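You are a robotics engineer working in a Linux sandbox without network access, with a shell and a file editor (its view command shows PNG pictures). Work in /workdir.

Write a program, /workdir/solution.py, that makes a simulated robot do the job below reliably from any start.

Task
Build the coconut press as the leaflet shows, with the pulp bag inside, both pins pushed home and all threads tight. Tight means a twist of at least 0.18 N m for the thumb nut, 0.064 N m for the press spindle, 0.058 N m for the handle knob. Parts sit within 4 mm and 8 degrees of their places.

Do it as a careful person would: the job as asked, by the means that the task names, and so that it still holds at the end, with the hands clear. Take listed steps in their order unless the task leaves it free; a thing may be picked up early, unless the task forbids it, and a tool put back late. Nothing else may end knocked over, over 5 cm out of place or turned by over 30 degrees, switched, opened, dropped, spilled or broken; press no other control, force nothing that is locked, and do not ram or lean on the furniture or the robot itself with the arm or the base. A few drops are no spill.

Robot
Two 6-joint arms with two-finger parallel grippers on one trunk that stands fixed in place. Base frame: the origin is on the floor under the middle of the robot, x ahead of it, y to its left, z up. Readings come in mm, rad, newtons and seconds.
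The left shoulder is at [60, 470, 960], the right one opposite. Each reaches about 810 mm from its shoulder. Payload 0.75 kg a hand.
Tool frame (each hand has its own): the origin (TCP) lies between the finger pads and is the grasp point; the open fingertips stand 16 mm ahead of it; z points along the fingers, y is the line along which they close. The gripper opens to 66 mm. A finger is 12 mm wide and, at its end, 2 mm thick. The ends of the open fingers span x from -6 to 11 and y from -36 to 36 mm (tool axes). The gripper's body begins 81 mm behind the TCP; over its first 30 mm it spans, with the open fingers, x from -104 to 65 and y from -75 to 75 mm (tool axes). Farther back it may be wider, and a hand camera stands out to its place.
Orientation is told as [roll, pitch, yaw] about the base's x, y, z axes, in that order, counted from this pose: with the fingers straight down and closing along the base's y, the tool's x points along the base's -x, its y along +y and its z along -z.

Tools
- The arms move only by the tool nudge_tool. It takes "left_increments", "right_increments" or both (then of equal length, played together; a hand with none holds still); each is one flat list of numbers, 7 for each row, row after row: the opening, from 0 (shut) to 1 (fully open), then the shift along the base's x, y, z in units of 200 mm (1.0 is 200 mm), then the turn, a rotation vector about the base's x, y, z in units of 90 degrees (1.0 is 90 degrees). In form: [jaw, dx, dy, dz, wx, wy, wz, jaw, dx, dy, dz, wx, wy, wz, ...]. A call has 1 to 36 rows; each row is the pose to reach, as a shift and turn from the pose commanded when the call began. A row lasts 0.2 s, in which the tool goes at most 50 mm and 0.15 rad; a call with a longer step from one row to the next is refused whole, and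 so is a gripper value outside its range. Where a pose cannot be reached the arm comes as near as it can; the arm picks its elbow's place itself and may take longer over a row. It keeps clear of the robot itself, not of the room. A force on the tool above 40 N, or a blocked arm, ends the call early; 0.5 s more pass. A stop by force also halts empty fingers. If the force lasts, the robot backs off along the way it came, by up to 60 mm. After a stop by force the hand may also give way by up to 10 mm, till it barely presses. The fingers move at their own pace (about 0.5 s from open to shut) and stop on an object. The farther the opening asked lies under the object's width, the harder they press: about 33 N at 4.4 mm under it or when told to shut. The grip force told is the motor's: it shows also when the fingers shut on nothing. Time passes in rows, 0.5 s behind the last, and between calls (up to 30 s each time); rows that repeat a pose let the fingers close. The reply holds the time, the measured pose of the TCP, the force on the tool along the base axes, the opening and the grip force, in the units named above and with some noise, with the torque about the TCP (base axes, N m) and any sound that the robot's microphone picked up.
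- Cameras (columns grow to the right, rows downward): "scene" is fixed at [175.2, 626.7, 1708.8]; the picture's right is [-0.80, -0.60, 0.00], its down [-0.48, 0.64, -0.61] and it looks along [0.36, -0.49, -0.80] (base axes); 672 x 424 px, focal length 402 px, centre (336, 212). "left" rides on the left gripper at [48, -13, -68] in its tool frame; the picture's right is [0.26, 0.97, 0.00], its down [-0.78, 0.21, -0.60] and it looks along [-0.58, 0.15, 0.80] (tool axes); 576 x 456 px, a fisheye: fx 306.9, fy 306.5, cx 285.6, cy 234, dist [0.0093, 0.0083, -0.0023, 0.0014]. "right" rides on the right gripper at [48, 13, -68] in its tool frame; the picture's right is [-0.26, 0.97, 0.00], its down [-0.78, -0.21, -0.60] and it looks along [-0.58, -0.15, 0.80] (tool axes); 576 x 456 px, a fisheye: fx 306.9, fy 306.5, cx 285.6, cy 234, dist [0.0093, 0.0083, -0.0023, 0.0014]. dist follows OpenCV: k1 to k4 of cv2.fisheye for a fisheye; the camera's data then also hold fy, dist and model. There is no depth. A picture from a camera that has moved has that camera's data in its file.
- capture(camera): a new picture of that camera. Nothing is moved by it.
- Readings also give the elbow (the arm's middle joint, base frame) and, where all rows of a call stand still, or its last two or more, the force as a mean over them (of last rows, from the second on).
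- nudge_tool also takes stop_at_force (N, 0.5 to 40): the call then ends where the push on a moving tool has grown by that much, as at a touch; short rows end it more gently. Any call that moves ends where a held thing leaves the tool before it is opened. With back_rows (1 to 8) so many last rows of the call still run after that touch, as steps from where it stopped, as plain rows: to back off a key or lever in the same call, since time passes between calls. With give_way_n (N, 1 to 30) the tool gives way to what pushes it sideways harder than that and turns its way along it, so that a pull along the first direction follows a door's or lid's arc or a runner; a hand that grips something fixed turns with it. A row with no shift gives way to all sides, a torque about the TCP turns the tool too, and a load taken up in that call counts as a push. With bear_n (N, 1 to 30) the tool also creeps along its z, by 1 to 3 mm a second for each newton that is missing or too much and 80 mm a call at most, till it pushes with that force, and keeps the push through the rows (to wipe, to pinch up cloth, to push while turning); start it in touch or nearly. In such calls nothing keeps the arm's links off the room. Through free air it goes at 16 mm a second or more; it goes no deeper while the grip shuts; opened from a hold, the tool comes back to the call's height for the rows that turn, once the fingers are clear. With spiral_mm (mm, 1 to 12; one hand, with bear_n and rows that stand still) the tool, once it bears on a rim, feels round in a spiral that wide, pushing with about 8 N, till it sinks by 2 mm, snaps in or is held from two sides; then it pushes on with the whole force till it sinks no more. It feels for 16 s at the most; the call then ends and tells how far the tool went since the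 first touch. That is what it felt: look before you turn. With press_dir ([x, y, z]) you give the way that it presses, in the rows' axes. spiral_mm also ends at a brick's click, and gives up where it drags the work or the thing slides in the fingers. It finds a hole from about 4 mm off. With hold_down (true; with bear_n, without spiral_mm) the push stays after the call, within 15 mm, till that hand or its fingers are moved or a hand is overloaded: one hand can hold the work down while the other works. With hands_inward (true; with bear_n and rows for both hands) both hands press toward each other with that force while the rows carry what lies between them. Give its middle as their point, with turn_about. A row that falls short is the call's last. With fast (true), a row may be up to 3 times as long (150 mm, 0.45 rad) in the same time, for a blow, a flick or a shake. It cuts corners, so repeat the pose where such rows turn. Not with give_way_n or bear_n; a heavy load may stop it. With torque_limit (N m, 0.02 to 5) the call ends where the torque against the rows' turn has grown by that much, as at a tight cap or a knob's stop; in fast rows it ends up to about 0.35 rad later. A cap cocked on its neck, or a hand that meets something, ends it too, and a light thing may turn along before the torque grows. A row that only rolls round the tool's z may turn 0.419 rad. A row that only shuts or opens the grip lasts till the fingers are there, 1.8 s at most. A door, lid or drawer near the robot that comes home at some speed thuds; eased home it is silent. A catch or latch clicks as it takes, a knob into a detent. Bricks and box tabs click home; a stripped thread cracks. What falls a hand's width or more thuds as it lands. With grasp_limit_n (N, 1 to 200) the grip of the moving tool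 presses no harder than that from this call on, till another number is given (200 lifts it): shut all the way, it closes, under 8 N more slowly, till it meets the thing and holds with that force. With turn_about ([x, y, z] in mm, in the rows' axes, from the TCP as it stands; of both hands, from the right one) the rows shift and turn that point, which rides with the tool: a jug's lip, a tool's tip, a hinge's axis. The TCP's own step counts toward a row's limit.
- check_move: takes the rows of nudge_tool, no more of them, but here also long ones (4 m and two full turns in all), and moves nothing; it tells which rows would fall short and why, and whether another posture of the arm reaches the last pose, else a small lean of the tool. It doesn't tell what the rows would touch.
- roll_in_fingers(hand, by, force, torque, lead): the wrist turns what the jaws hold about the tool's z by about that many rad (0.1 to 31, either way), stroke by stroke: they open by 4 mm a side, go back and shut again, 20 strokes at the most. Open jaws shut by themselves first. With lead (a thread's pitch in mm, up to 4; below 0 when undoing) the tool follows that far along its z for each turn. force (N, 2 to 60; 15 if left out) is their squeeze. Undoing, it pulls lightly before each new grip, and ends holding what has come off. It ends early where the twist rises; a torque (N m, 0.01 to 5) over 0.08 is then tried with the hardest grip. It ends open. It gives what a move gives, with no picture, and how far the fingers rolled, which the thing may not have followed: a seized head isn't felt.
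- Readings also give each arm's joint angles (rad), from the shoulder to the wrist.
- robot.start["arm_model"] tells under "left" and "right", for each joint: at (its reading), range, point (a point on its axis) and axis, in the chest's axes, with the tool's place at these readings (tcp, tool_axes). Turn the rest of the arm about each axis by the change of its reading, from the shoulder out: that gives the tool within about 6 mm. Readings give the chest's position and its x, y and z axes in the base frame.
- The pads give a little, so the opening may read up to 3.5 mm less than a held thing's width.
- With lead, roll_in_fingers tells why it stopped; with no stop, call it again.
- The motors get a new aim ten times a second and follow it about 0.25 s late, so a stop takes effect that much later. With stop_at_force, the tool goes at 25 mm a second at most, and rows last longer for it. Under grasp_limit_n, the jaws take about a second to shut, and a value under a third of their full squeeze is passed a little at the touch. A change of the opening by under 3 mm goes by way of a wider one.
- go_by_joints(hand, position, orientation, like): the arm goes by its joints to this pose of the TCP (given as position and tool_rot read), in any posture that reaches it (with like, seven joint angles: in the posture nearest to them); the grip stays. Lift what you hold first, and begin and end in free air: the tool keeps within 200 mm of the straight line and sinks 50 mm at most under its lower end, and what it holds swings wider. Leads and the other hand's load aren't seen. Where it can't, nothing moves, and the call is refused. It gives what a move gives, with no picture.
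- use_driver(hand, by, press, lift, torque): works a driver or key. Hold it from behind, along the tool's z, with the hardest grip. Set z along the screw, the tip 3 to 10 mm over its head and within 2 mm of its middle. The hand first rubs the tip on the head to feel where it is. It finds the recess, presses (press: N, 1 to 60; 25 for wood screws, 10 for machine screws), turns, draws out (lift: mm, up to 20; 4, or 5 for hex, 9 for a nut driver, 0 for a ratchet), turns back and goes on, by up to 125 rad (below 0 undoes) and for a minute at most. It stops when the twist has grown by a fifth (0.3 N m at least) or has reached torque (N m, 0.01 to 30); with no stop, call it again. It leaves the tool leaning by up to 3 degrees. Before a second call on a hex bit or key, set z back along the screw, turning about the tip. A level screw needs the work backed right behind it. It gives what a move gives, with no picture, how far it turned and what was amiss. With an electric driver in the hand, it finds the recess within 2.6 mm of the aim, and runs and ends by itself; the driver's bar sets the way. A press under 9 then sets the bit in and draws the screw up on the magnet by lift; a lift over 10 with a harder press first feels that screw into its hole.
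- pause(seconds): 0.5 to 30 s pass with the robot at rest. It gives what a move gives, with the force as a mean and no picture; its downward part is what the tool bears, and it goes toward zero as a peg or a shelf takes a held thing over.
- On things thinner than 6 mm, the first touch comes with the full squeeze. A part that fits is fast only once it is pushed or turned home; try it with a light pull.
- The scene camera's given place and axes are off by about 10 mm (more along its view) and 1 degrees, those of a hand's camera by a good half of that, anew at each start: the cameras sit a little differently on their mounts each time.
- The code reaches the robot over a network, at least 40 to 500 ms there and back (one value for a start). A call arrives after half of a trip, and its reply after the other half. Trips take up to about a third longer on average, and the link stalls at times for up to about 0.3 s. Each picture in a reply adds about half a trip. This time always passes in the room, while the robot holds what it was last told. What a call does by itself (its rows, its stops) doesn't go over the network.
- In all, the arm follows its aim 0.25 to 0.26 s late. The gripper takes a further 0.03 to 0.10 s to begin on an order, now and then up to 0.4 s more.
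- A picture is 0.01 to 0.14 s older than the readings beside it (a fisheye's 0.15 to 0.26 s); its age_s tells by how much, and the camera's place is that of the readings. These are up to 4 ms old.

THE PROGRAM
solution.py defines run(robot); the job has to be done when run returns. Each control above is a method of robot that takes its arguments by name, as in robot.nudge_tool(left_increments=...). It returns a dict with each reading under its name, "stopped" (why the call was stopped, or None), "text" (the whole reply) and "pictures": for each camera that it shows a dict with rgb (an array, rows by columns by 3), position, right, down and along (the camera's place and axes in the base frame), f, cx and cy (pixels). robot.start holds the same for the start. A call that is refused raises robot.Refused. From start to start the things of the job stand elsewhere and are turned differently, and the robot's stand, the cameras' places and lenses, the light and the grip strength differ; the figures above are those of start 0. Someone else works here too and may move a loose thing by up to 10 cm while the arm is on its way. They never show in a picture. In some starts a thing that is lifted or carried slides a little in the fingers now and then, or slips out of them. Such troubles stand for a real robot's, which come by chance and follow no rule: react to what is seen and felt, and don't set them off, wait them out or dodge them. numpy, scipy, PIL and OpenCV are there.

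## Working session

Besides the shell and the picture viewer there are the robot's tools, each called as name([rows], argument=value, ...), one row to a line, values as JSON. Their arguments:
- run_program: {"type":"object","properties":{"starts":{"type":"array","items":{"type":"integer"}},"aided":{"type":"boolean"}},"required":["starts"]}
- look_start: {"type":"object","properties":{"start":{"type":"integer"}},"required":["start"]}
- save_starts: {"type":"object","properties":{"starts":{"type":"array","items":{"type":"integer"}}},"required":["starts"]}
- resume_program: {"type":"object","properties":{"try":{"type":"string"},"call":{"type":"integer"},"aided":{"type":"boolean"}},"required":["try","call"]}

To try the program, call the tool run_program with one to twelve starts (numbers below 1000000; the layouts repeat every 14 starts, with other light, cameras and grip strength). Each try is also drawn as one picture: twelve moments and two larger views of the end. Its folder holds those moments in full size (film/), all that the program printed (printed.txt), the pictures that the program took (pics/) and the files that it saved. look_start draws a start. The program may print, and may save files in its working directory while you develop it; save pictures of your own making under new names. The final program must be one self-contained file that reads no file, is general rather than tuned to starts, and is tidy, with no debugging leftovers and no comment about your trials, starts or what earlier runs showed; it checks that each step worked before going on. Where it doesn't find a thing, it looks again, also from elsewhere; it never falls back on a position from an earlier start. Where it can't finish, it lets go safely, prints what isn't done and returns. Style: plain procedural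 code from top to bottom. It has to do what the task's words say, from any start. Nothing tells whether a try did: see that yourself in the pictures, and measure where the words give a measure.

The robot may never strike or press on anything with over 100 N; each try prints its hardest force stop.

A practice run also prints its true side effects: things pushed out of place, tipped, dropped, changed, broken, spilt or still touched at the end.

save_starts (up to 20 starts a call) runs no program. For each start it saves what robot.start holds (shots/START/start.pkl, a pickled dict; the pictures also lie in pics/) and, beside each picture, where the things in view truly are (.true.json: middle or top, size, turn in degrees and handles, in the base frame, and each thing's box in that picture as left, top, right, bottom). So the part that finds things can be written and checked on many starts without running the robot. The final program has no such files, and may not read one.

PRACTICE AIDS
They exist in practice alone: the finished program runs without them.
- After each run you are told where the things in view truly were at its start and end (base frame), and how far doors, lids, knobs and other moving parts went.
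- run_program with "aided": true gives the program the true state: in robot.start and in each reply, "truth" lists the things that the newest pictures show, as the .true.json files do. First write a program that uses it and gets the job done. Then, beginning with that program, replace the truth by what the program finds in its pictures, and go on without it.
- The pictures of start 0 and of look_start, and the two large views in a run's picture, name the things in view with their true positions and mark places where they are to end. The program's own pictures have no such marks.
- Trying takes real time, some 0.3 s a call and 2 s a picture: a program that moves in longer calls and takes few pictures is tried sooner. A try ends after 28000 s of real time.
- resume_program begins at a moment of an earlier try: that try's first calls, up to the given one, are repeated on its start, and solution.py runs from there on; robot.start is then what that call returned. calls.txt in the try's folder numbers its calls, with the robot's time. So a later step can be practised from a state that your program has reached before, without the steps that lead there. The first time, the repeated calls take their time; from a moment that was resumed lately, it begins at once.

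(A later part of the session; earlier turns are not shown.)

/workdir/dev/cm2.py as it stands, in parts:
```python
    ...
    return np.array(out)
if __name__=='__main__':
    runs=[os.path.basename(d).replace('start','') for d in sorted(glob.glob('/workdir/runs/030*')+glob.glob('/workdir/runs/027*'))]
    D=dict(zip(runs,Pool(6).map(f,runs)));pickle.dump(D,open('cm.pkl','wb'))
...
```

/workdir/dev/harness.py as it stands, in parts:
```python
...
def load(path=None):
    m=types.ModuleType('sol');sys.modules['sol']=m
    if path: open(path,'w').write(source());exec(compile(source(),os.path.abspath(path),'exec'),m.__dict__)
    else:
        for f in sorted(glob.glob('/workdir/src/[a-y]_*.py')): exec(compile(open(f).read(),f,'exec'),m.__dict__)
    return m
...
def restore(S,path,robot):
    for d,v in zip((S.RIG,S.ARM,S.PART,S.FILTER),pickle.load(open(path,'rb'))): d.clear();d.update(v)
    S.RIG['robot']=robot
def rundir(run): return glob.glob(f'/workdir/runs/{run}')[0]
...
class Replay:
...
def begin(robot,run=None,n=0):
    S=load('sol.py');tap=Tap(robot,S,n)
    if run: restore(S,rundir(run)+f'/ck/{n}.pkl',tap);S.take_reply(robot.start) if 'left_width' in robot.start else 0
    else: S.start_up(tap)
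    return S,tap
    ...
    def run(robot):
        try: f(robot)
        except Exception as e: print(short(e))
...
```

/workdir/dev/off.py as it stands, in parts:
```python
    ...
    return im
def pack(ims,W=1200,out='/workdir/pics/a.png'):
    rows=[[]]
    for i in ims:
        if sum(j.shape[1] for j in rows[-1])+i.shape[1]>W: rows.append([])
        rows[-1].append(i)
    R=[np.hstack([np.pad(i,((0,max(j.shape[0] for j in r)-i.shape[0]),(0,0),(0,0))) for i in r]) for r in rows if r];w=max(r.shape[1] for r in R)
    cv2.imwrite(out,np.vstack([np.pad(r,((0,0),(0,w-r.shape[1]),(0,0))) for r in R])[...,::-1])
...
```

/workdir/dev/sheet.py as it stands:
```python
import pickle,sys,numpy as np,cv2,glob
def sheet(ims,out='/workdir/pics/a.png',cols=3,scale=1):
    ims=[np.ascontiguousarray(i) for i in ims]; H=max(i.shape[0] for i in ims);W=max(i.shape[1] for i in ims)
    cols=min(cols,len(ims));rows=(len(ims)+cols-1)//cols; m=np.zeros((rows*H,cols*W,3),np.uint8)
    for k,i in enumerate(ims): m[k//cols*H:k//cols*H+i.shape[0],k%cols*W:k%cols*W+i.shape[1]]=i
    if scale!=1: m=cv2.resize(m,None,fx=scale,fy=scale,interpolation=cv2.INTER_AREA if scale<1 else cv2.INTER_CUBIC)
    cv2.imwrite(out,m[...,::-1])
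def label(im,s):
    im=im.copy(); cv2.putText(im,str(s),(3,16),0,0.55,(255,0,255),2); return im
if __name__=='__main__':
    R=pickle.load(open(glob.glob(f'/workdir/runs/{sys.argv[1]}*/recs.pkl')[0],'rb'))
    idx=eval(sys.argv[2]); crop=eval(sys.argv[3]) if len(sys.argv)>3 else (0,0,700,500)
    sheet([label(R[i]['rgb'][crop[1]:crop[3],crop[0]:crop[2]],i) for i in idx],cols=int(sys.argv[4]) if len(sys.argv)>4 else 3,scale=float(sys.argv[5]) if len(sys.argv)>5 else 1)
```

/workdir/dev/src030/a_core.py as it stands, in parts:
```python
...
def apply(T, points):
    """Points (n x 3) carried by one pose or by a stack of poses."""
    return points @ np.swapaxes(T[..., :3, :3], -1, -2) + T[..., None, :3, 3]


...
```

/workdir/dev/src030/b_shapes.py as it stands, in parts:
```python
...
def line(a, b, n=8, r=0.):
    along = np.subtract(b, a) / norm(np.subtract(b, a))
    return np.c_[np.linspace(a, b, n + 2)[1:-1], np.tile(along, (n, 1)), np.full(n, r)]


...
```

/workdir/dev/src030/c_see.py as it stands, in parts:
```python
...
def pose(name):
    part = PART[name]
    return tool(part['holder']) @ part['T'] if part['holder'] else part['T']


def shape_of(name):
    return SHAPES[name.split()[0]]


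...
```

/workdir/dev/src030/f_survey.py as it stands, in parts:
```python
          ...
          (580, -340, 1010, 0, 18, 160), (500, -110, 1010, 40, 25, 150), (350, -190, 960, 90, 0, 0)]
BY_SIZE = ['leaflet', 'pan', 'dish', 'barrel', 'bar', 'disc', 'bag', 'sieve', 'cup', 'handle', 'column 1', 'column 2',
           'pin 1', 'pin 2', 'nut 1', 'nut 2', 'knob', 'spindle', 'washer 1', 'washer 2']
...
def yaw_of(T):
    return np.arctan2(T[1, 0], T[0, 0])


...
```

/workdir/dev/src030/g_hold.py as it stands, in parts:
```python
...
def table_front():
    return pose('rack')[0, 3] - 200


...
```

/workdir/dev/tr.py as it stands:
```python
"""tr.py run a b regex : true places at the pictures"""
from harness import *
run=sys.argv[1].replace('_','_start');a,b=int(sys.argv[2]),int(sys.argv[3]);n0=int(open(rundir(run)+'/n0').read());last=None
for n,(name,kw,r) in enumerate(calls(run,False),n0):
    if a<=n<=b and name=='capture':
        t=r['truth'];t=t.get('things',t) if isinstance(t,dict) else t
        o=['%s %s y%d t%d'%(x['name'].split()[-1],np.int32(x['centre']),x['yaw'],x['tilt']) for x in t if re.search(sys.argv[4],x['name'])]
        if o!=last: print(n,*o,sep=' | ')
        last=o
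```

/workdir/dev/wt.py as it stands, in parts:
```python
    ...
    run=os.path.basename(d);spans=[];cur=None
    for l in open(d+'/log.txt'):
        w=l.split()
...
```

```bash
cd /workdir/dev; grep -n "'bar'\|'rack'\|'board'\|'base'" -A3 ../src/b_shapes.py | cut -c1-170 | head -40; cat > pv.py <<'E'
from harness import *
def state(run,n):
    S=load();restore(S,rundir(run.replace('_','_start'))+f'/ck/{n}.pkl',None);S.note=lambda *a,**k:0;return S
def plan(S,extra=()):
    im=np.full((620,900,3),255,np.uint8);uv=lambda p:np.int32(np.c_[260-p[:,1],860-p[:,0]])
    for n,T,c in [(n,S.pose(n),(0,0,0)) for n,p in S.PART.items() if not p['lost']]+[(n,T,(0,0,255)) for n,T in extra]:
        for r,x,y,a,b,z0,z1 in S.shape_of(n)['solids']:
            t=np.linspace(0,2*np.pi,20);P=np.c_[x+b*np.cos(t),y+b*np.sin(t),0*t+z1] if r else np.array([(x+i*a,y+j*b,z1) for i,j in((1,1),(1,-1),(-1,-1),(-1,1))])
            cv2.polylines(im,[uv(S.apply(T,P))],True,c)
        cv2.putText(im,n[:4],tuple(uv(T[None,:3,3])[0].tolist()),0,.4,(200,0,0))
    for h in S.HANDS:
        for r in (597,700,790): cv2.circle(im,tuple(uv(S.SHOULDER[h][None])[0].tolist()),r,(150,220,150))
    cv2.line(im,(0,int(860-S.table_front())),(900,int(860-S.table_front())),(0,150,255))
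    return im
def ck(run,tag): return int([l for l in open(rundir(run.replace('_','_start'))+'/log.txt') if f'CHECKPOINT {tag} cpu' in l][0].split()[0])
if __name__=='__main__':
    I=[plan(state(r,ck(r,sys.argv[1]))) for r in sys.argv[2:]]
    cv2.imwrite('/workdir/pics/a.png',np.vstack([np.hstack(I[i:i+2]) for i in range(0,len(I),2)]))
E
python pv.py bar 030_43 030_42 030_39 030_36
```

```text
53:    'board': shape([oblong(160, 140, 10, n=(36, 36))], [box(160, 140, 0, 10)],
54-                   'wood', [oblong(150, 130, 10), oblong(120, 100, 10)], 10, 1),
55:    'rack': shape([oblong(160, 140, 10, n=(36, 36)), oblong(18, 95, 32.4, RACK, (4, 14))],
56-                  [box(160, 140, 0, 10), box(18, 95, 0, 32.4, RACK)]
57-                  + [box(18, 4, 0, 18, (135, y)) for y in (70, -70)] + [box(15, 4, 0, 18, (5, y)) for y in (-30, -100)]
58-                  + [box(10, 8, 0, 29, (-92, y)) for y in (0, -56)],
--
64:    'base': shape([oblong(110.2, 97.2, z, n=(16, 16)) + (0, 0, 0, 0, 0, 0, r) for z in (1.5, 8.5) for r in (-1.5, 1.5)]
65-                  + [ring(r, z, MIDDLE, 36, (-72, 252)) for r, z in ((61.8, 68.3), (60.3, 68.5), (60.3, 63.8))]
66-                  + [ring(r, z, MIDDLE, 24) for r, z in ((62, 54.2), (39.7, 21.2), (49.9, 10.2))]
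67-                  + [ring(r, 12, CUP_RING, 20) for r in (27.8, 26.2)]
--
99:    'bar': shape([oblong(111, 15, 18, n=(26, 6)), oblong(111, 15, 0, n=(16, 4)), uprights(111, 15, 0, 18, n=3),
100-                  ring(4.7, 18, (-95, 0), 14), ring(4.7, 18, (95, 0), 14), ring(7.3, 18, n=20)],
101-                 [box(111, 15, 0, 18)], 'green', [oblong(104, 10, 18, n=(10, 1))], 18, 1),
102-    'washer': shape([ring(10.8, 6, n=28), ring(4.3, 6, n=14), ring(10.8, 0, n=20)], [tube(0, 10.8, 0, 6)],
```

View /workdir/pics/a.png

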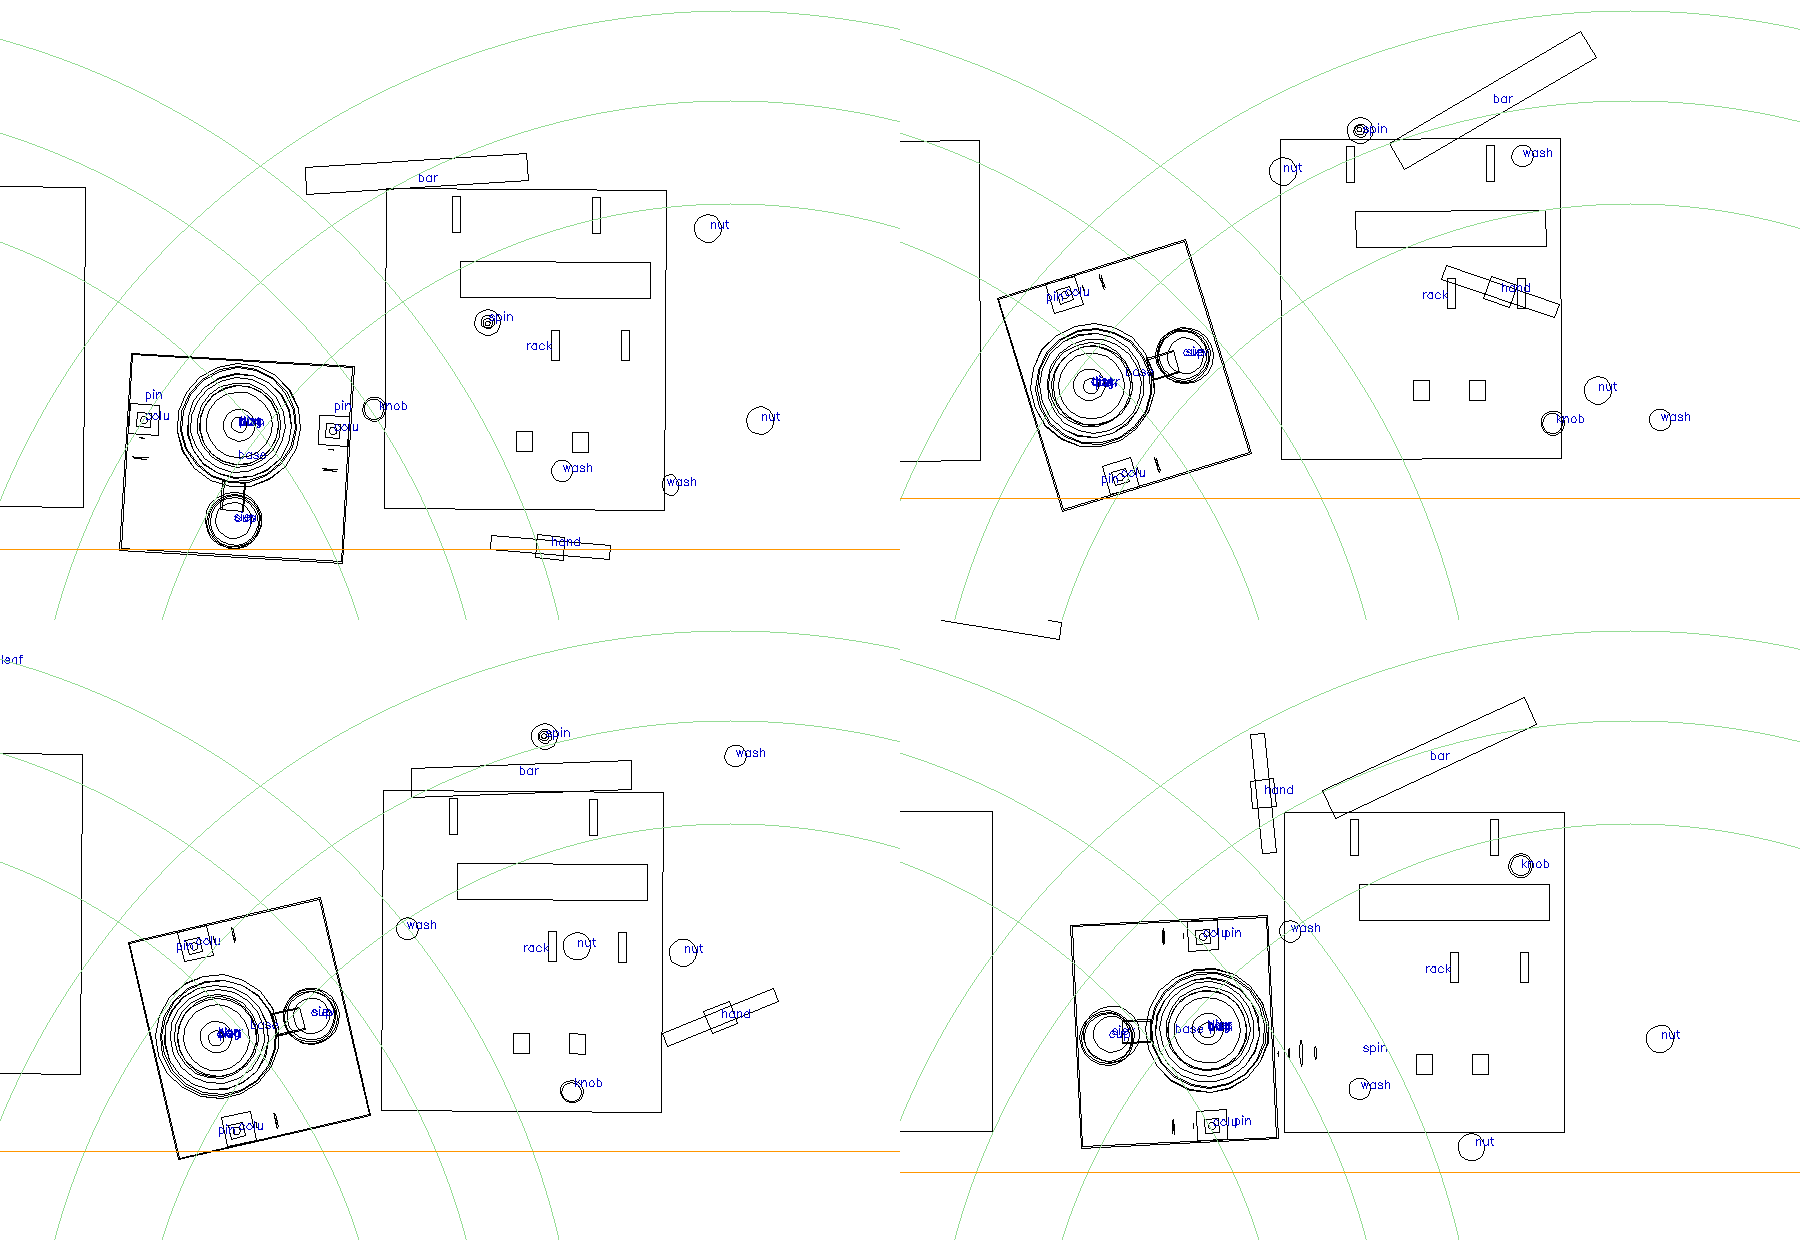

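```bash
cd /workdir/dev; for a in "42 869 935" "36 751 815" "52 703 745" "39 800 915"; do set -- $a; python tr.py 030_$1 $2 $3 "cross" | uniq -f2 | sed 's/ | bar//; s/  */ /g' | tr '\n' ';'; echo; ./L 030_$1 $2 $3 "DRAW|PLAN|grip" | tr '\n' ';'; echo; done; python cm.py 030_42:869:877 030_42:885:892 030_36:752:759| sed 's/\[ */[/g; s/  */ /g' | cut -d' ' -f1-17; grep -n "^MAP\|^CELL" ../src/*.py; sed -n '/^def ground/,/^def guesses/p' ../src/d_find.py | head -40
```

```text
869 [ 752 -334 755] y-59 t5;878 [ 754 -325 756] y-42 t4;893 [ 756 -316 756] y-24 t4;918 [ 752 -318 759] y-24 t6;929 [470 66 963] y15 t4;932 [470 67 952] y17 t1;935 [470 67 953] y17 t1;
869 DRAW bar 42.68 41.25 1.73 [94.3 0. 18.] [-24.1 -6.5 0.];884 DRAW bar 41.03 33.44 1.23 [94.3 0. 18.] [-17.7 -17.7 0.];900 PLAN bar 9.50 pick;915 grip bar 30.70 30 [0.8 -0. 1.3];
751 [ 719 -266 754] y-65 t5;760 [ 685 -278 749] y-88 t0;775 [ 696 -271 749] y-97 t0;800 [ 696 -273 779] y-100 t17;807 [445 -43 965] y179 t7;811 [449 -44 953] y-177 t5;814 [449 -44 954] y-177 t5;
751 DRAW bar 42.85 34.15 3.06 [-94.3 0. 18.] [-77.3 -20.7 0.];766 DRAW bar 40.45 34.22 3.18 [94.3 0. 18.] [24.1 6.5 0.];781 PLAN bar 10.30 pick;798 grip bar 31.20 30 [1. 0. 2.6];
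703 [ 721 -179 753] y125 t20;712 [ 685 -144 757] y165 t4;728 [ 633 -149 759] y-165 t0;
703 DRAW bar 46.07 37.44 3.59 [94.3 0. 18.] [-77.3 -20.7 0.];719 DRAW bar 33.48 24.99 0.86 [94.3 0. 18.] [-56.6 -56.6 0.];735 PLAN bar 3.25 pick;745 grip bar 29.80 30 [0.1 -0. 0.5];
800 [ 691 -262 767] y-90 t0;826 [ 693 -262 767] y-92 t0;842 [ 706 -343 766] y-133 t8;
800 PLAN bar 14.60 carry;818 grip bar 34.20 30 [-0. 0. 1.2];833 DRAW bar 34.73 27.16 0.77 [-94.3 0. 18.] [-56.6 -56.6 0.];907 PLAN bar 3.74 pick;
870 l 17 q [21 -51 209 0 156 16] dq [-569 -1138 1021 14 379 178]
871 r 21 q [32 100 87 -5 67 12] dq [-199 337 -701 -1675 -285 1493]
873 r 2 q [33 100 87 -6 68 13] dq [2 0 -5 -13 4 9]
874 r 10 q [32 103 91 -6 61 14] dq [-2 30 39 -4 -62 2]
875 r 23 q [33 88 110 -8 57 16] dq [6 -153 189 -15 -40 22]
876 r 2 q [33 88 109 -8 58 16] dq [0 0 0 1 6 0]
877 r 10 q [9 64 123 30 83 23] dq [-237 -244 134 384 249 67]
885 r 2 q [22 61 127 -16 76 -44] dq [0 0 0 0 -5 1]
886 r 10 q [32 97 92 -4 76 11] dq [103 352 -349 122 -4 554]
888 r 2 q [32 96 92 -4 76 11] dq [1 0 0 -7 -5 5]
889 r 9 q [32 100 94 -4 71 11] dq [-1 31 23 7 -50 -3]
890 r 23 q [30 85 112 -2 66 8] dq [-22 -144 184 13 -48 -29]
891 r 2 q [30 85 112 -2 66 8] dq [0 0 0 1 1 0]
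892 r 10 q [23 63 124 -16 78 -42] dq [-66 -220 111 -142 126 -511]
752 l 19 q [21 -51 208 -4 157 18] dq [-705 -1215 1078 -51 659 313]
753 r 20 q [6 110 81 63 58 -86] dq [-274 629 -1061 -939 -503 -931]
755 r 2 q [6 110 81 62 58 -85] dq [0 0 0 -4 0 6]
756 r 9 q [6 115 77 63 56 -86] dq [3 52 -36 9 -20 -8]
757 r 23 q [4 80 139 103 39 -132] dq [-27 -351 617 399 -171 -464]
758 r 2 q [4 80 139 103 39 -132] dq [0 0 0 -6 1 1]
759 r 15 q [33 61 124 -21 80 -110] dq [297 -190 -148 -1241 404 222]
../src/d_find.py:3:CELL = 2.
../src/d_find.py:4:MAP = np.stack(np.meshgrid(np.arange(200, 900, CELL), np.arange(-680, 640, CELL), indexing='ij'), -1)
def ground(xy, name=None):
    """Height of the table, or of the board or plate that lies there, leaving out the named thing."""
    height = np.full(xy.shape[:-1], TABLE)
    for plate in {'rack', 'board', 'base'} & set(PART) - {name}:
        local = (xy - pose(plate)[:2, 3]) @ pose(plate)[:2, :2]
        height[np.all(np.abs(local) < shape_of(plate)['solids'][0, 3:5], axis=-1)] = TABLE + 10
    return height


def plan_view(pics, height, layer):
    """The mean, over the pictures, of a layer of each, laid out on the map at the given heights."""
    points = np.dstack([MAP, np.broadcast_to(height, MAP.shape[:2])])
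    total, count = np.zeros(MAP.shape[:2] + (3,), np.float32), np.zeros(MAP.shape[:2], np.float32)
    for pic in pics:
        eye = pic['camera'][:3, 3]
        span = 1.1 * (eye[2] - np.mean(height))
        near = tuple(slice(*np.searchsorted(ticks, (c - span, c + span))) for ticks, c in zip((MAP[:, 0, 0], MAP[0, :, 1]), eye))
        if min(points[near].shape[:2]) > 2:
            uv = np.float32(pixels(pic, points[near]))
            weight = sample(pic['clear'], uv) * np.maximum(1 - (norm(MAP[near] - eye[:2], axis=-1) / span) ** 2, 0)
            total[near] += weight[..., None] * layer(cv2.remap(pic['rgb'], uv, None, cv2.INTER_LINEAR))
            count[near] += weight
    return total / (count[..., None] + 0.15)


def edges_and_colour(rgb, colour):
    image = cv2.transform(np.log(rgb.astype(np.float32) + 25), 2 * np.eye(3) - 0.4)
    gx, gy = cv2.Sobel(image, -1, 0, 1, scale=1 / 8), cv2.Sobel(image, -1, 1, 0, scale=1 / 8)
    xx, xy, yy = [cv2.transform(a * b, np.ones((1, 3))) for a, b in ((gx, gx), (gx, gy), (gy, gy))]
    size = xx + yy + 0.008
    return cv2.merge([(xx - yy) / size, 2 * xy / size, np.float32(likeness(rgb, colour))])


def surround(name, T, margin):
    """Points that lie round the part's outline as seen from above."""
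    edges = shape_of(name)['edges']
    ways = ring(1, 0, n=36)[:, :3]
    points = apply(T, edges[:, :3])
    corners = points[(points @ ways.T).argmax(0)] + margin * ways
    length = np.r_[0, np.cumsum(norm((np.roll(corners, -1, 0) - corners)[:, :2], axis=1))]
```

```bash
cd /workdir/dev; cat > rk.py <<'E'
from pv import *
for d in sorted(glob.glob('/workdir/runs/027*')+glob.glob('/workdir/runs/030*')):
    r=os.path.basename(d).replace('start','')
    try: S=state(r,ck(r,'drag'))
    except Exception as e: continue
    R,B=S.pose('rack'),S.pose('board');print(r,R[:3,3],np.round(S.yaw_of(R)/S.DEG,1),(np.linalg.inv(R)@B)[:3,3],np.round(S.yaw_of(B)/S.DEG,1),'col',(np.linalg.inv(R)@S.pose('column 1'))[:3,3])
E
python rk.py; cat t4.py | head -30; cat off.py | head -30; cat par.sh
```

```text
027_28 [ 560.5 -261.4  739.8] 0.1 [ -0.4 581.1   0.1] 0.2 col [ 69.7 -28.7  11.2]
027_29 [ 511.3 -263.2  739.9] -0.2 [ -0.9 580.5   0.1] -0.0 col [ 69.1 -29.8  11.1]
027_30 [ 505.6 -265.1  739.8] -0.2 [ -2.6 564.5   0.2] -1.3 col [ 68.7 -29.9  11.1]
027_31 [ 513.3 -256.8  739.8] 0.6 [ -1.  582.4   0.2] 1.8 col [ 68.8 -29.6  10.2]
027_32 [ 461.1 -307.3  739.9] 0.6 [ -1.6 580.3  -0.1] 0.7 col [ 68.5 -29.8  10.6]
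027_33 [ 448.3 -266.2  739.8] -0.5 [ -0.6 580.8   0.2] -0.4 col [ 68.2 -29.6   9.8]
027_34 [ 456.  -310.5  739.8] 0.2 [ -1.2 580.6   0.2] 0.3 col [ 65.8 -29.4   8.8]
027_35 [ 506.8 -265.   739.8] -0.2 [  5.2 589.4   0.2] 2.6 col [ 70.6 -31.    9.3]
027_37 [ 506.6 -253.8  739.9] 1.1 [  0.2 581.4   0.1] 1.0 col [ 71.8 -31.    9.9]
027_38 [ 510.1 -258.9  739.9] 0.3 [ -1.2 580.4   0.1] 0.4 col [ 68.6 -30.   11.5]
027_40 [ 456.5 -311.5  739.9] 0.2 [ -0.3 581.1   0.1] 0.1 col [ 69.9 -30.1   9.2]
027_41 [ 458.8 -312.7  739.8] 0.1 [ -1.1 580.4   0.3] 0.2 col [ 68.5 -29.7  10.3]
030_36 [ 507.5 -265.   739.8] -0.2 [ -0.6 571.7   0.2] -0.1 col [ 69.  -30.7  10.4]
030_39 [ 527.4 -262.2  739.9] -0.3 [ 35.2 581.1   0. ] -0.3 col [104.4 -99.6  10.7]
030_42 [ 560.4 -261.4  739.9] 0.3 [  0.2 581.5   0.2] 0.2 col [ 69.6 -29.8  10.5]
030_43 [ 509.6 -266.   739.9] -0.4 [ -0.7 580.8   0.1] -0.3 col [ 68.8 -30.3  12.1]
030_44 [ 505.7 -264.6  739.8] -0.2 [ -2.7 564.7   0.2] -1.2 col [ 69.1 -30.3  10.8]
030_45 [ 512.3 -258.6  739.9] 0.5 [ -0.9 582.6   0.1] 1.6 col [ 68.5 -29.4  10.9]
030_46 [ 458.6 -310.6  739.9] 0.2 [ -1.  580.8  -0.1] 0.3 col [ 69.3 -29.7  11. ]
030_48 [ 456.1 -308.7  739.9] 0.3 [ -0.7 581.1   0.1] 0.3 col [ 68.5 -30.1  11.3]
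030_51 [ 507.5 -252.6  739.9] 1.1 [ -0.3 581.3   0. ] 1.2 col [ 69.7 -30.7  10.1]
030_52 [ 510.3 -259.4  739.9] 0.3 [ -1.1 581.    0. ] 0.4 col [ 68.8 -30.1  11.9]
030_54 [ 455.2 -312.9  739.9] -0.0 [  0.2 581.1  -0. ] -0.1 col [ 70.  -31.1   8.9]
030_55 [ 459.9 -312.3  739.8] 0.4 [ -0.5 581.2   0.2] 0.4 col [ 68.7 -29.7  10.8]
from off import *
S=load();ims=[]
for l in eval(sys.argv[1]):
    pics,truth=sv(S,l);t0=time.time();log=[];S.note=lambda *a,**k:log.append(a)
    out=[]
    for p in pics: p['other arm']=(np.zeros((1,1,3)),np.ones(1))
    for n in S.BY_SIZE: sc,T=S.search(pics,n,S.rests_of(n))[0];S.put(n,S.with_hole_found(pics,n,T) if n[:3]=='col' else T,S.LOOSE);S.PART[n].update(score=sc,lost=sc<.25)
    for n in S.BY_SIZE:
        f=S.shape_of(n);c=S.at(S.pose(n),(0,0,(f['solids'][:,5].min()+f['solids'][:,6].max())/2))
        d=[S.norm((c-t['centre'])) for t in truth if n.split()[0] in t['name'].split()]
        (S.PART[n]['score']<.48 or d and min(d)>19) and out.append('%s%d%s'%(n[:3],100*S.PART[n]['score'],'(!%d)'%min(d) if d and min(d)>19 else ''))
    print(l,*out,round(time.time()-t0))
    for p in pics: p.pop('grain',0)
    pickle.dump((S.PART,S.FILTER,log),open(f'st{l}.pkl','wb'))
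from harness import *
from sheet import sheet,label
def runof(l): return f'0{"09" if l<12 else "10"}_start{l+14}'
def survey_pics(S,l):
    R=Replay(runof(l),S);S.start_up(R);pics=[];truth={}
    while R.n+1<len(R.L):
        n,kw,_=R.L[R.n+1]
        if n=='capture': pics.append(S.snap(kw['camera']));truth.update({(t['name'],round(t['centre'][0]/6),round(t['centre'][1]/6)):t for t in R.truth})
        else: S.take_reply(R.nudge_tool())
    return pics,list(truth.values())
def overlay(S,pic,items,scale=2,crop=None):
    im=cv2.resize(pic['rgb'],None,fx=scale,fy=scale,interpolation=cv2.INTER_CUBIC)
    for k,(name,T) in enumerate(items):
        for u in S.expected_edges(pic,name,T)[0]: cv2.circle(im,(int(((u[0]+.5)*scale-.5)*8),int(((u[1]+.5)*scale-.5)*8)),7,[(255,0,255),(0,60,255),(255,255,0)][k%3],-1,cv2.LINE_AA,3)
    if crop is not None: im=im[max(0,int(crop[1]*scale)):int(crop[3]*scale),max(0,int(crop[0]*scale)):int(crop[2]*scale)]
    return im
def sv(S,l):
    pics,truth,A,P,F=pickle.load(open(f'/workdir/dev/sv{l}.pkl','rb'));S.ARM.update(A);S.PART.clear();S.PART.update(P);S.FILTER.update(F);return pics,truth
def crops(S,pics,P,n=2,half=40,scale=3):
    """n best crops round a point"""
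    P=np.array([P],float);ok=[p for p in pics if S.sample(p['clear'],S.pixels(p,P))[0]]
    ok.sort(key=lambda p:S.norm(p['camera'][:3,3]-P));out=[]
    for p in ok[:n]:
        u=S.pixels(p,P)[0];out.append(cv2.resize(cv2.getRectSubPix(p['rgb'],(2*half,2*half),tuple(map(float,u))),None,fx=scale,fy=scale,interpolation=cv2.INTER_CUBIC))
    return out
def side(S,p,T,r,z0,z1,k=4,name=None):
    """picture laid on the plane through the part's axis that faces the camera; ticks every 10 mm"""
    e=S.at(S.inv(T),p['camera'][:3,3]);u=np.cross([0,0,1],e);u/=S.norm(u)
    a,z=np.arange(-r,r,1/k),np.arange(z1,z0,-1/k)
    im=cv2.remap(p['rgb'],np.float32(S.pixels(p,S.apply(T,a[None,:,None]*u+z[:,None,None]*S.UP))),None,cv2.INTER_CUBIC)
#!/bin/bash
python $1 "range(7)" $2 > /tmp/o1 2>&1 & python $1 "range(7,14)" $2 > /tmp/o2 2>&1; wait; cat /tmp/o1 /tmp/o2 | sed 's/np.float64//g'
```

```bash
cd /workdir; sed -n '/^def put/,/^def camera_mount/p' src/c_see.py | head -60; sed -n '/^def fit/,$p' src/c_see.py
```

```text
def put(name, T, spread, holder=None):
    """Note a part's pose (in the tool's frame if a hand holds it) and how unsure it is."""
    if name not in PART:
        count = len(FILTER['x'])
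        FILTER.update(x=np.pad(FILTER['x'], (0, 6)), cov=np.pad(FILTER['cov'], (0, 6)))
        PART[name] = dict(slot=np.arange(count, count + 6), built=False, tries=0, slack=0.)
    part = PART[name]
    part.update(T=T, holder=holder, lost=False, doubt=False)
    FILTER['cov'][part['slot']] = FILTER['cov'][:, part['slot']] = 0
    loosen(name, spread)


def tie(name, T, spread):
    """Note that a part stands at this pose on the base, and shares the doubt about the base."""
    put(name, T, np.zeros(6))
    cov, slot, base = FILTER['cov'], PART[name]['slot'], PART['base']['slot']
    link = lever((T - pose('base'))[:3, 3])
    cov[slot] = link @ cov[base]
    cov[:, slot] = cov[:, base] @ link.T
    loosen(name, spread)


def loosen(name, spread, pivot=None):
    part = PART[name]
    root = np.diag(spread) if pivot is None else lever(part['T'][:3, 3] - pivot) * spread
    FILTER['cov'][np.ix_(part['slot'], part['slot'])] += root @ root.T


def pose(name):
    part = PART[name]
    return tool(part['holder']) @ part['T'] if part['holder'] else part['T']


def shape_of(name):
    return SHAPES[name.split()[0]]


def camera_mount(h, error):
def fit(pics, name, T, cov):
    """Fit a part's edges to pictures. Gives its pose, the information on it, and the share of edges that matched."""
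    def look_at(U):
        pairs = [(pic, expected_edges(pic, name, U)) for pic in pics]
        return [pair for pair in pairs if len(pair[1][0]) >= 10]

    pairs = look_at(T)
    if not pairs:
        return T, None, 0.
    twist, prior = best_twist(*zip(*pairs), cov), inv(cov + 1e-12 * np.eye(6))
    fewest = 0.8 * sum(len(view[0]) for _, view in pairs)
    for window in (3, 1.8, 1.2, 1):
        pairs = look_at(twisted(T, twist))
        if not pairs:
            return T, None, 0.
        columns = [(np.einsum('na,nak->nk', normal, slope), *edge_offsets(pic, uv, normal, window), far)
                   for pic, (uv, normal, slope, far) in pairs]
        rows, offset, clarity, far = [np.concatenate(column) for column in zip(*columns)]
        noise = np.hypot(0.6 * window, 50 / far)
        step = np.zeros(6)
        for _ in range(4):
            weight = 0.15 * clarity / (noise ** 2 + (offset - rows @ step) ** 2)
            information = rows.T @ (rows * weight[:, None])
            step = np.linalg.solve(information + prior, rows.T @ (weight * offset) - prior @ twist)
        twist = twist + step
    match = np.minimum(2 * clarity, 1) @ (np.abs(offset - rows @ step) < 1.4 * noise) / max(len(rows), fewest)
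    return twisted(T, twist), information, match


def measure(pic, name, hint=None):
    """Fit a part to a picture as far as the filter's doubt allows. Gives the match, and what the filter can learn."""
    h, cov = pic['hand'], FILTER['cov']
    holder = h if name == 'fingers' else PART[name]['holder']
    q = {h: pic['read'] + joint_error(h), OTHER[h]: joints(OTHER[h])}
    carrier = forward(holder, q[holder]) if holder else np.eye(4)
    T = carrier if name == 'fingers' else carrier @ PART[name]['T']
    J = np.zeros((6, len(cov)))
    J[:, ARM[h]['slot'][:6]] = -lever(T[:3, 3] - pic['camera'][:3, 3]) @ np.kron(np.eye(2), pic['tool'][:3, :3])
    J[:, ARM[h]['slot'][6:]] = -np.tile(jacobian(h, q[h], T[:3, 3]), 2)
    if holder:
        J[:, ARM[holder]['slot'][6:]] += np.tile(jacobian(holder, q[holder], T[:3, 3]), 2)
    if name != 'fingers':
        J[:, PART[name]['slot']] = np.kron(np.eye(2), carrier[:3, :3])
    expected = J @ cov @ J.T + np.diag(np.repeat([0.1, 0.0005], 3) ** 2)
    found, information, match = fit([pic], name, T if hint is None else pic['camera'] @ hint, expected)
    twist = twist_between(T, found)
    surprise = twist @ np.linalg.solve(expected, twist)
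    note('  saw', name, match, 'chi %.0f' % surprise, twist[:3], twist[3:] / DEG, seen=(pic, name, found, match))  #DEV
    if not match or surprise > 50:
        return 0., None, None
    gain = cov @ J.T @ inv(expected)
    return match, gain @ twist, cov - gain @ (expected - inv(inv(expected) + information)) @ gain.T


def learn(pic, change, cov):
    FILTER['cov'] = (cov + cov.T) / 2
    FILTER['x'][:36] += change[:36]
    for part in PART.values():
        part['T'] = twisted(part['T'], change[part['slot']])
    place_camera(pic)


def observe(pic, name, least=0.45, hint=None):
    """Correct the part's pose and the arms' errors by the newest picture. Tells whether the part was seen."""
    match, *lesson = measure(pic, name, hint)
    if match > least:
        learn(pic, *lesson)
    return match > least


def slacken(name, mm, eye=None):
    """Allow for the part having moved by about so much; the base takes along what is built on it."""
    part, angle = PART[name], min(mm / shape_of(name)['radius'], mm / 40)
    if part['holder']:
        rock = 0.025 if name in ('cup', 'sieve') else 0.007
        loosen(name, mm * np.array([1, 0.1 if eye == part['holder'] else 1, 1, rock, 0.03, rock]), PAD)
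    elif name == 'base':
        root = np.zeros((len(FILTER['cov']), 6))
        for other in [part] + [other for other in PART.values() if other['built']]:
            root[other['slot']] = lever((other['T'] - part['T'])[:3, 3]) * mm * FLAT
        FILTER['cov'] += root @ root.T
    else:
        loosen(name, (mm, mm, mm / 2, angle, angle, angle))


def spot(pic, name, *steps):
    """Look for a part that may have moved by about so many mm; a larger step must match clearly better."""
    before, best = FILTER['cov'], (0.5 if name == 'base' else 0.45,)
    for mm in steps:
        if best[0] < 0.72:
            FILTER['cov'] = before.copy()
            slacken(name, mm, pic['hand'])
            found = measure(pic, name)
            if found[0] > best[0] + 0.1 * (mm > steps[0]):
                best = found
    FILTER['cov'] = before
    if best[1:]:
        learn(pic, *best[1:])
    return bool(best[1:])


def steadied(pic):
    """The new picture, with its camera's place corrected by the big things in it."""
    for name in ('fingers', 'rack', 'board'):
        observe(pic, name, 0.55)
    pic['base'] = not PART['base']['doubt'] and spot(pic, 'base', 0.15, 1.2, 4)
    if PART['bar']['built'] and not PART['base']['doubt']:
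        pic['base'] |= observe(pic, 'bar', 0.55)
    return pic


def sight(h):
    return steadied(snap(h))
```

```bash
cd /workdir/dev; ./L 030_51 850 2525 "FAILED|STROKE|TIGHT|LOCATE|stroke" | cut -c1-70 | awk 'NR<12 || !/stroke/' | tr '\n' ';'; python cm.py 030_51:876:896 | sed 's/\[ */[/g; s/  */ /g' | cut -d' ' -f1-10,18-24; ./L 030_48 700 1200 "FAILED|STROKE|TIGHT|LOCATE|STOPP|PLACED" | cut -c1-70 | tr '\n' ';'; for s in 36 39 44 46 48 52 54; do echo; echo $s; ./L 030_$s 0 2000 " step " | tail -22 | awk '{printf "%s ", $4}'; done
```

```text
850 STROKE left 35.00 135.00;860 FAILED the left arm was stopped on its way;863 STROKE left 35.00 135.00;874 FAILED the left arm was stopped on its way;877 STROKE left 35.00 135.00;888 FAILED the left arm was stopped on its way;891 STROKE left 35.00 135.00;913 stroke [491.6 54.8 185.9] 2.36 136.32 35.68;928 stroke [494.3 55.1 185.9] 2.33 134.00 33.30;943 stroke [495.5 58.6 187.5] 4.00 134.38 30.96;949 stroke [496.3 58.9 187.2] 3.66 135.00 28.61;2408 FAILED the left arm was stopped;2416 FAILED the nut 1 has moved;2421 FAILED the nut 1 is not where it was;2434 LOCATE base 0.43 [439.8 12.9 740.7] 1.00;2495 LOCATE base 0.43 [439.7 13.8 741.] 1.00;2505 LOCATE base 0.46 [440.3 12.2 740.8] 1.00;2508 FAILED the nut 1 is not where it was;2521 LOCATE base 0.58 [439.7 13.3 741.1] 1.00;2525 FAILED the nut 1 is not where it was;876 l 9 q [97 104 34 -56 176 125] push [11 -35 -119 -13 63 -39]
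877 l 1 q [97 102 37 -56 174 126] push [0 15 -32 -2 19 -10]
878 l 2 q [97 102 35 -56 175 125] push [0 21 -12 0 7 -1]
879 l 7 q [97 104 34 -56 173 126] push [-4 -1 -118 1 -21 17]
880 l 1 q [97 103 37 -56 172 126] push [0 16 -26 -1 10 -2]
881 l 7 q [97 103 35 -57 174 125] push [-4 9 -122 4 -19 16]
882 l 1 q [97 102 36 -56 173 126] push [-1 12 -12 -6 12 -6]
883 l 8 q [97 106 32 -57 175 125] push [-6 -16 -100 6 -34 22]
884 l 1 q [97 106 34 -56 174 125] push [0 2 -18 -1 11 -5]
885 l 18 q [96 103 33 -57 173 127] push [-1 16 -103 10 -14 11]
886 l 1 q [96 102 34 -57 172 127] push [0 4 -20 2 6 -5]
887 l 8 q [97 103 35 -59 174 126] push [-3 9 -122 31 -23 10]
888 l 1 q [97 101 35 -59 174 127] push [-1 19 -9 -1 8 -6]
889 l 2 q [97 103 34 -59 175 126] push [-2 5 7 3 -2 1]
890 l 9 q [98 107 33 -60 179 123] push [13 -45 -106 -8 42 -24]
891 l 1 q [98 103 36 -60 177 124] push [0 35 -34 -5 16 -9]
892 l 2 q [98 104 34 -60 178 123] push [0 23 -13 0 4 -1]
893 l 7 q [97 107 34 -61 180 122] push [-10 -25 -116 50 -91 57]
894 l 1 q [97 104 35 -61 180 122] push [0 24 -9 -2 8 0]
895 l 8 q [97 106 34 -61 180 122] push [-11 -19 -116 50 -88 59]
896 l 1 q [97 106 35 -61 180 122] push [0 1 -12 2 6 -1]
704 PLACED disc 0.17 -0.03 0.24;740 PLACED bar 2.08 -0.87 0.21;780 PLACED washer 1 0.56 0.03 0.31;821 PLACED washer 2 1.11 -1.00 0.41;860 PLACED nut 1 0.44 7.30 0.54;860 STROKE right 40.00 105.00;1171 TIGHT nut 1 True 1.93 -0.78 0.00 -0.74;
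36
0.05 -0.06 0.04 0.02 0.09 -0.01 0.02 -0.06 0.01 -0.04 0.07 0.03 0.16 0.01 0.03 0.14 0.34 0.40 -0.02 0.19 0.45 0.35 
39
0.02 -0.06 -0.10 -0.07 -0.06 -0.05 -0.11 -0.07 -0.10 -0.04 0.05 0.17 0.30 0.23 0.16 0.13 0.26 0.32 0.58 0.03 0.52 0.41 
44
0.02 -0.01 0.06 0.03 0.06 -0.04 0.02 0.02 0.07 0.10 0.16 0.23 0.15 0.30 0.21 0.16 0.20 0.29 0.43 0.09 0.46 0.39 
46
0.05 0.06 -0.00 -0.00 0.06 0.07 0.04 0.03 0.03 0.14 0.21 0.18 0.20 0.21 0.16 0.30 0.39 0.34 0.48 
48
-0.07 0.00 0.11 0.08 0.08 0.04 0.03 0.07 -0.07 -0.04 -0.07 0.20 0.11 0.08 -0.01 0.16 0.20 0.53 0.34 0.06 0.34 0.41 
52
0.04 0.05 -0.01 0.06 0.05 0.07 0.04 0.06 0.05 0.23 0.22 0.34 0.34 0.41 0.48 
54
0.01 0.09 0.08 0.03 0.00 0.03 0.04 0.02 0.04 0.07 0.01 0.12 0.15 0.36 0.49 0.43 0.55 
```

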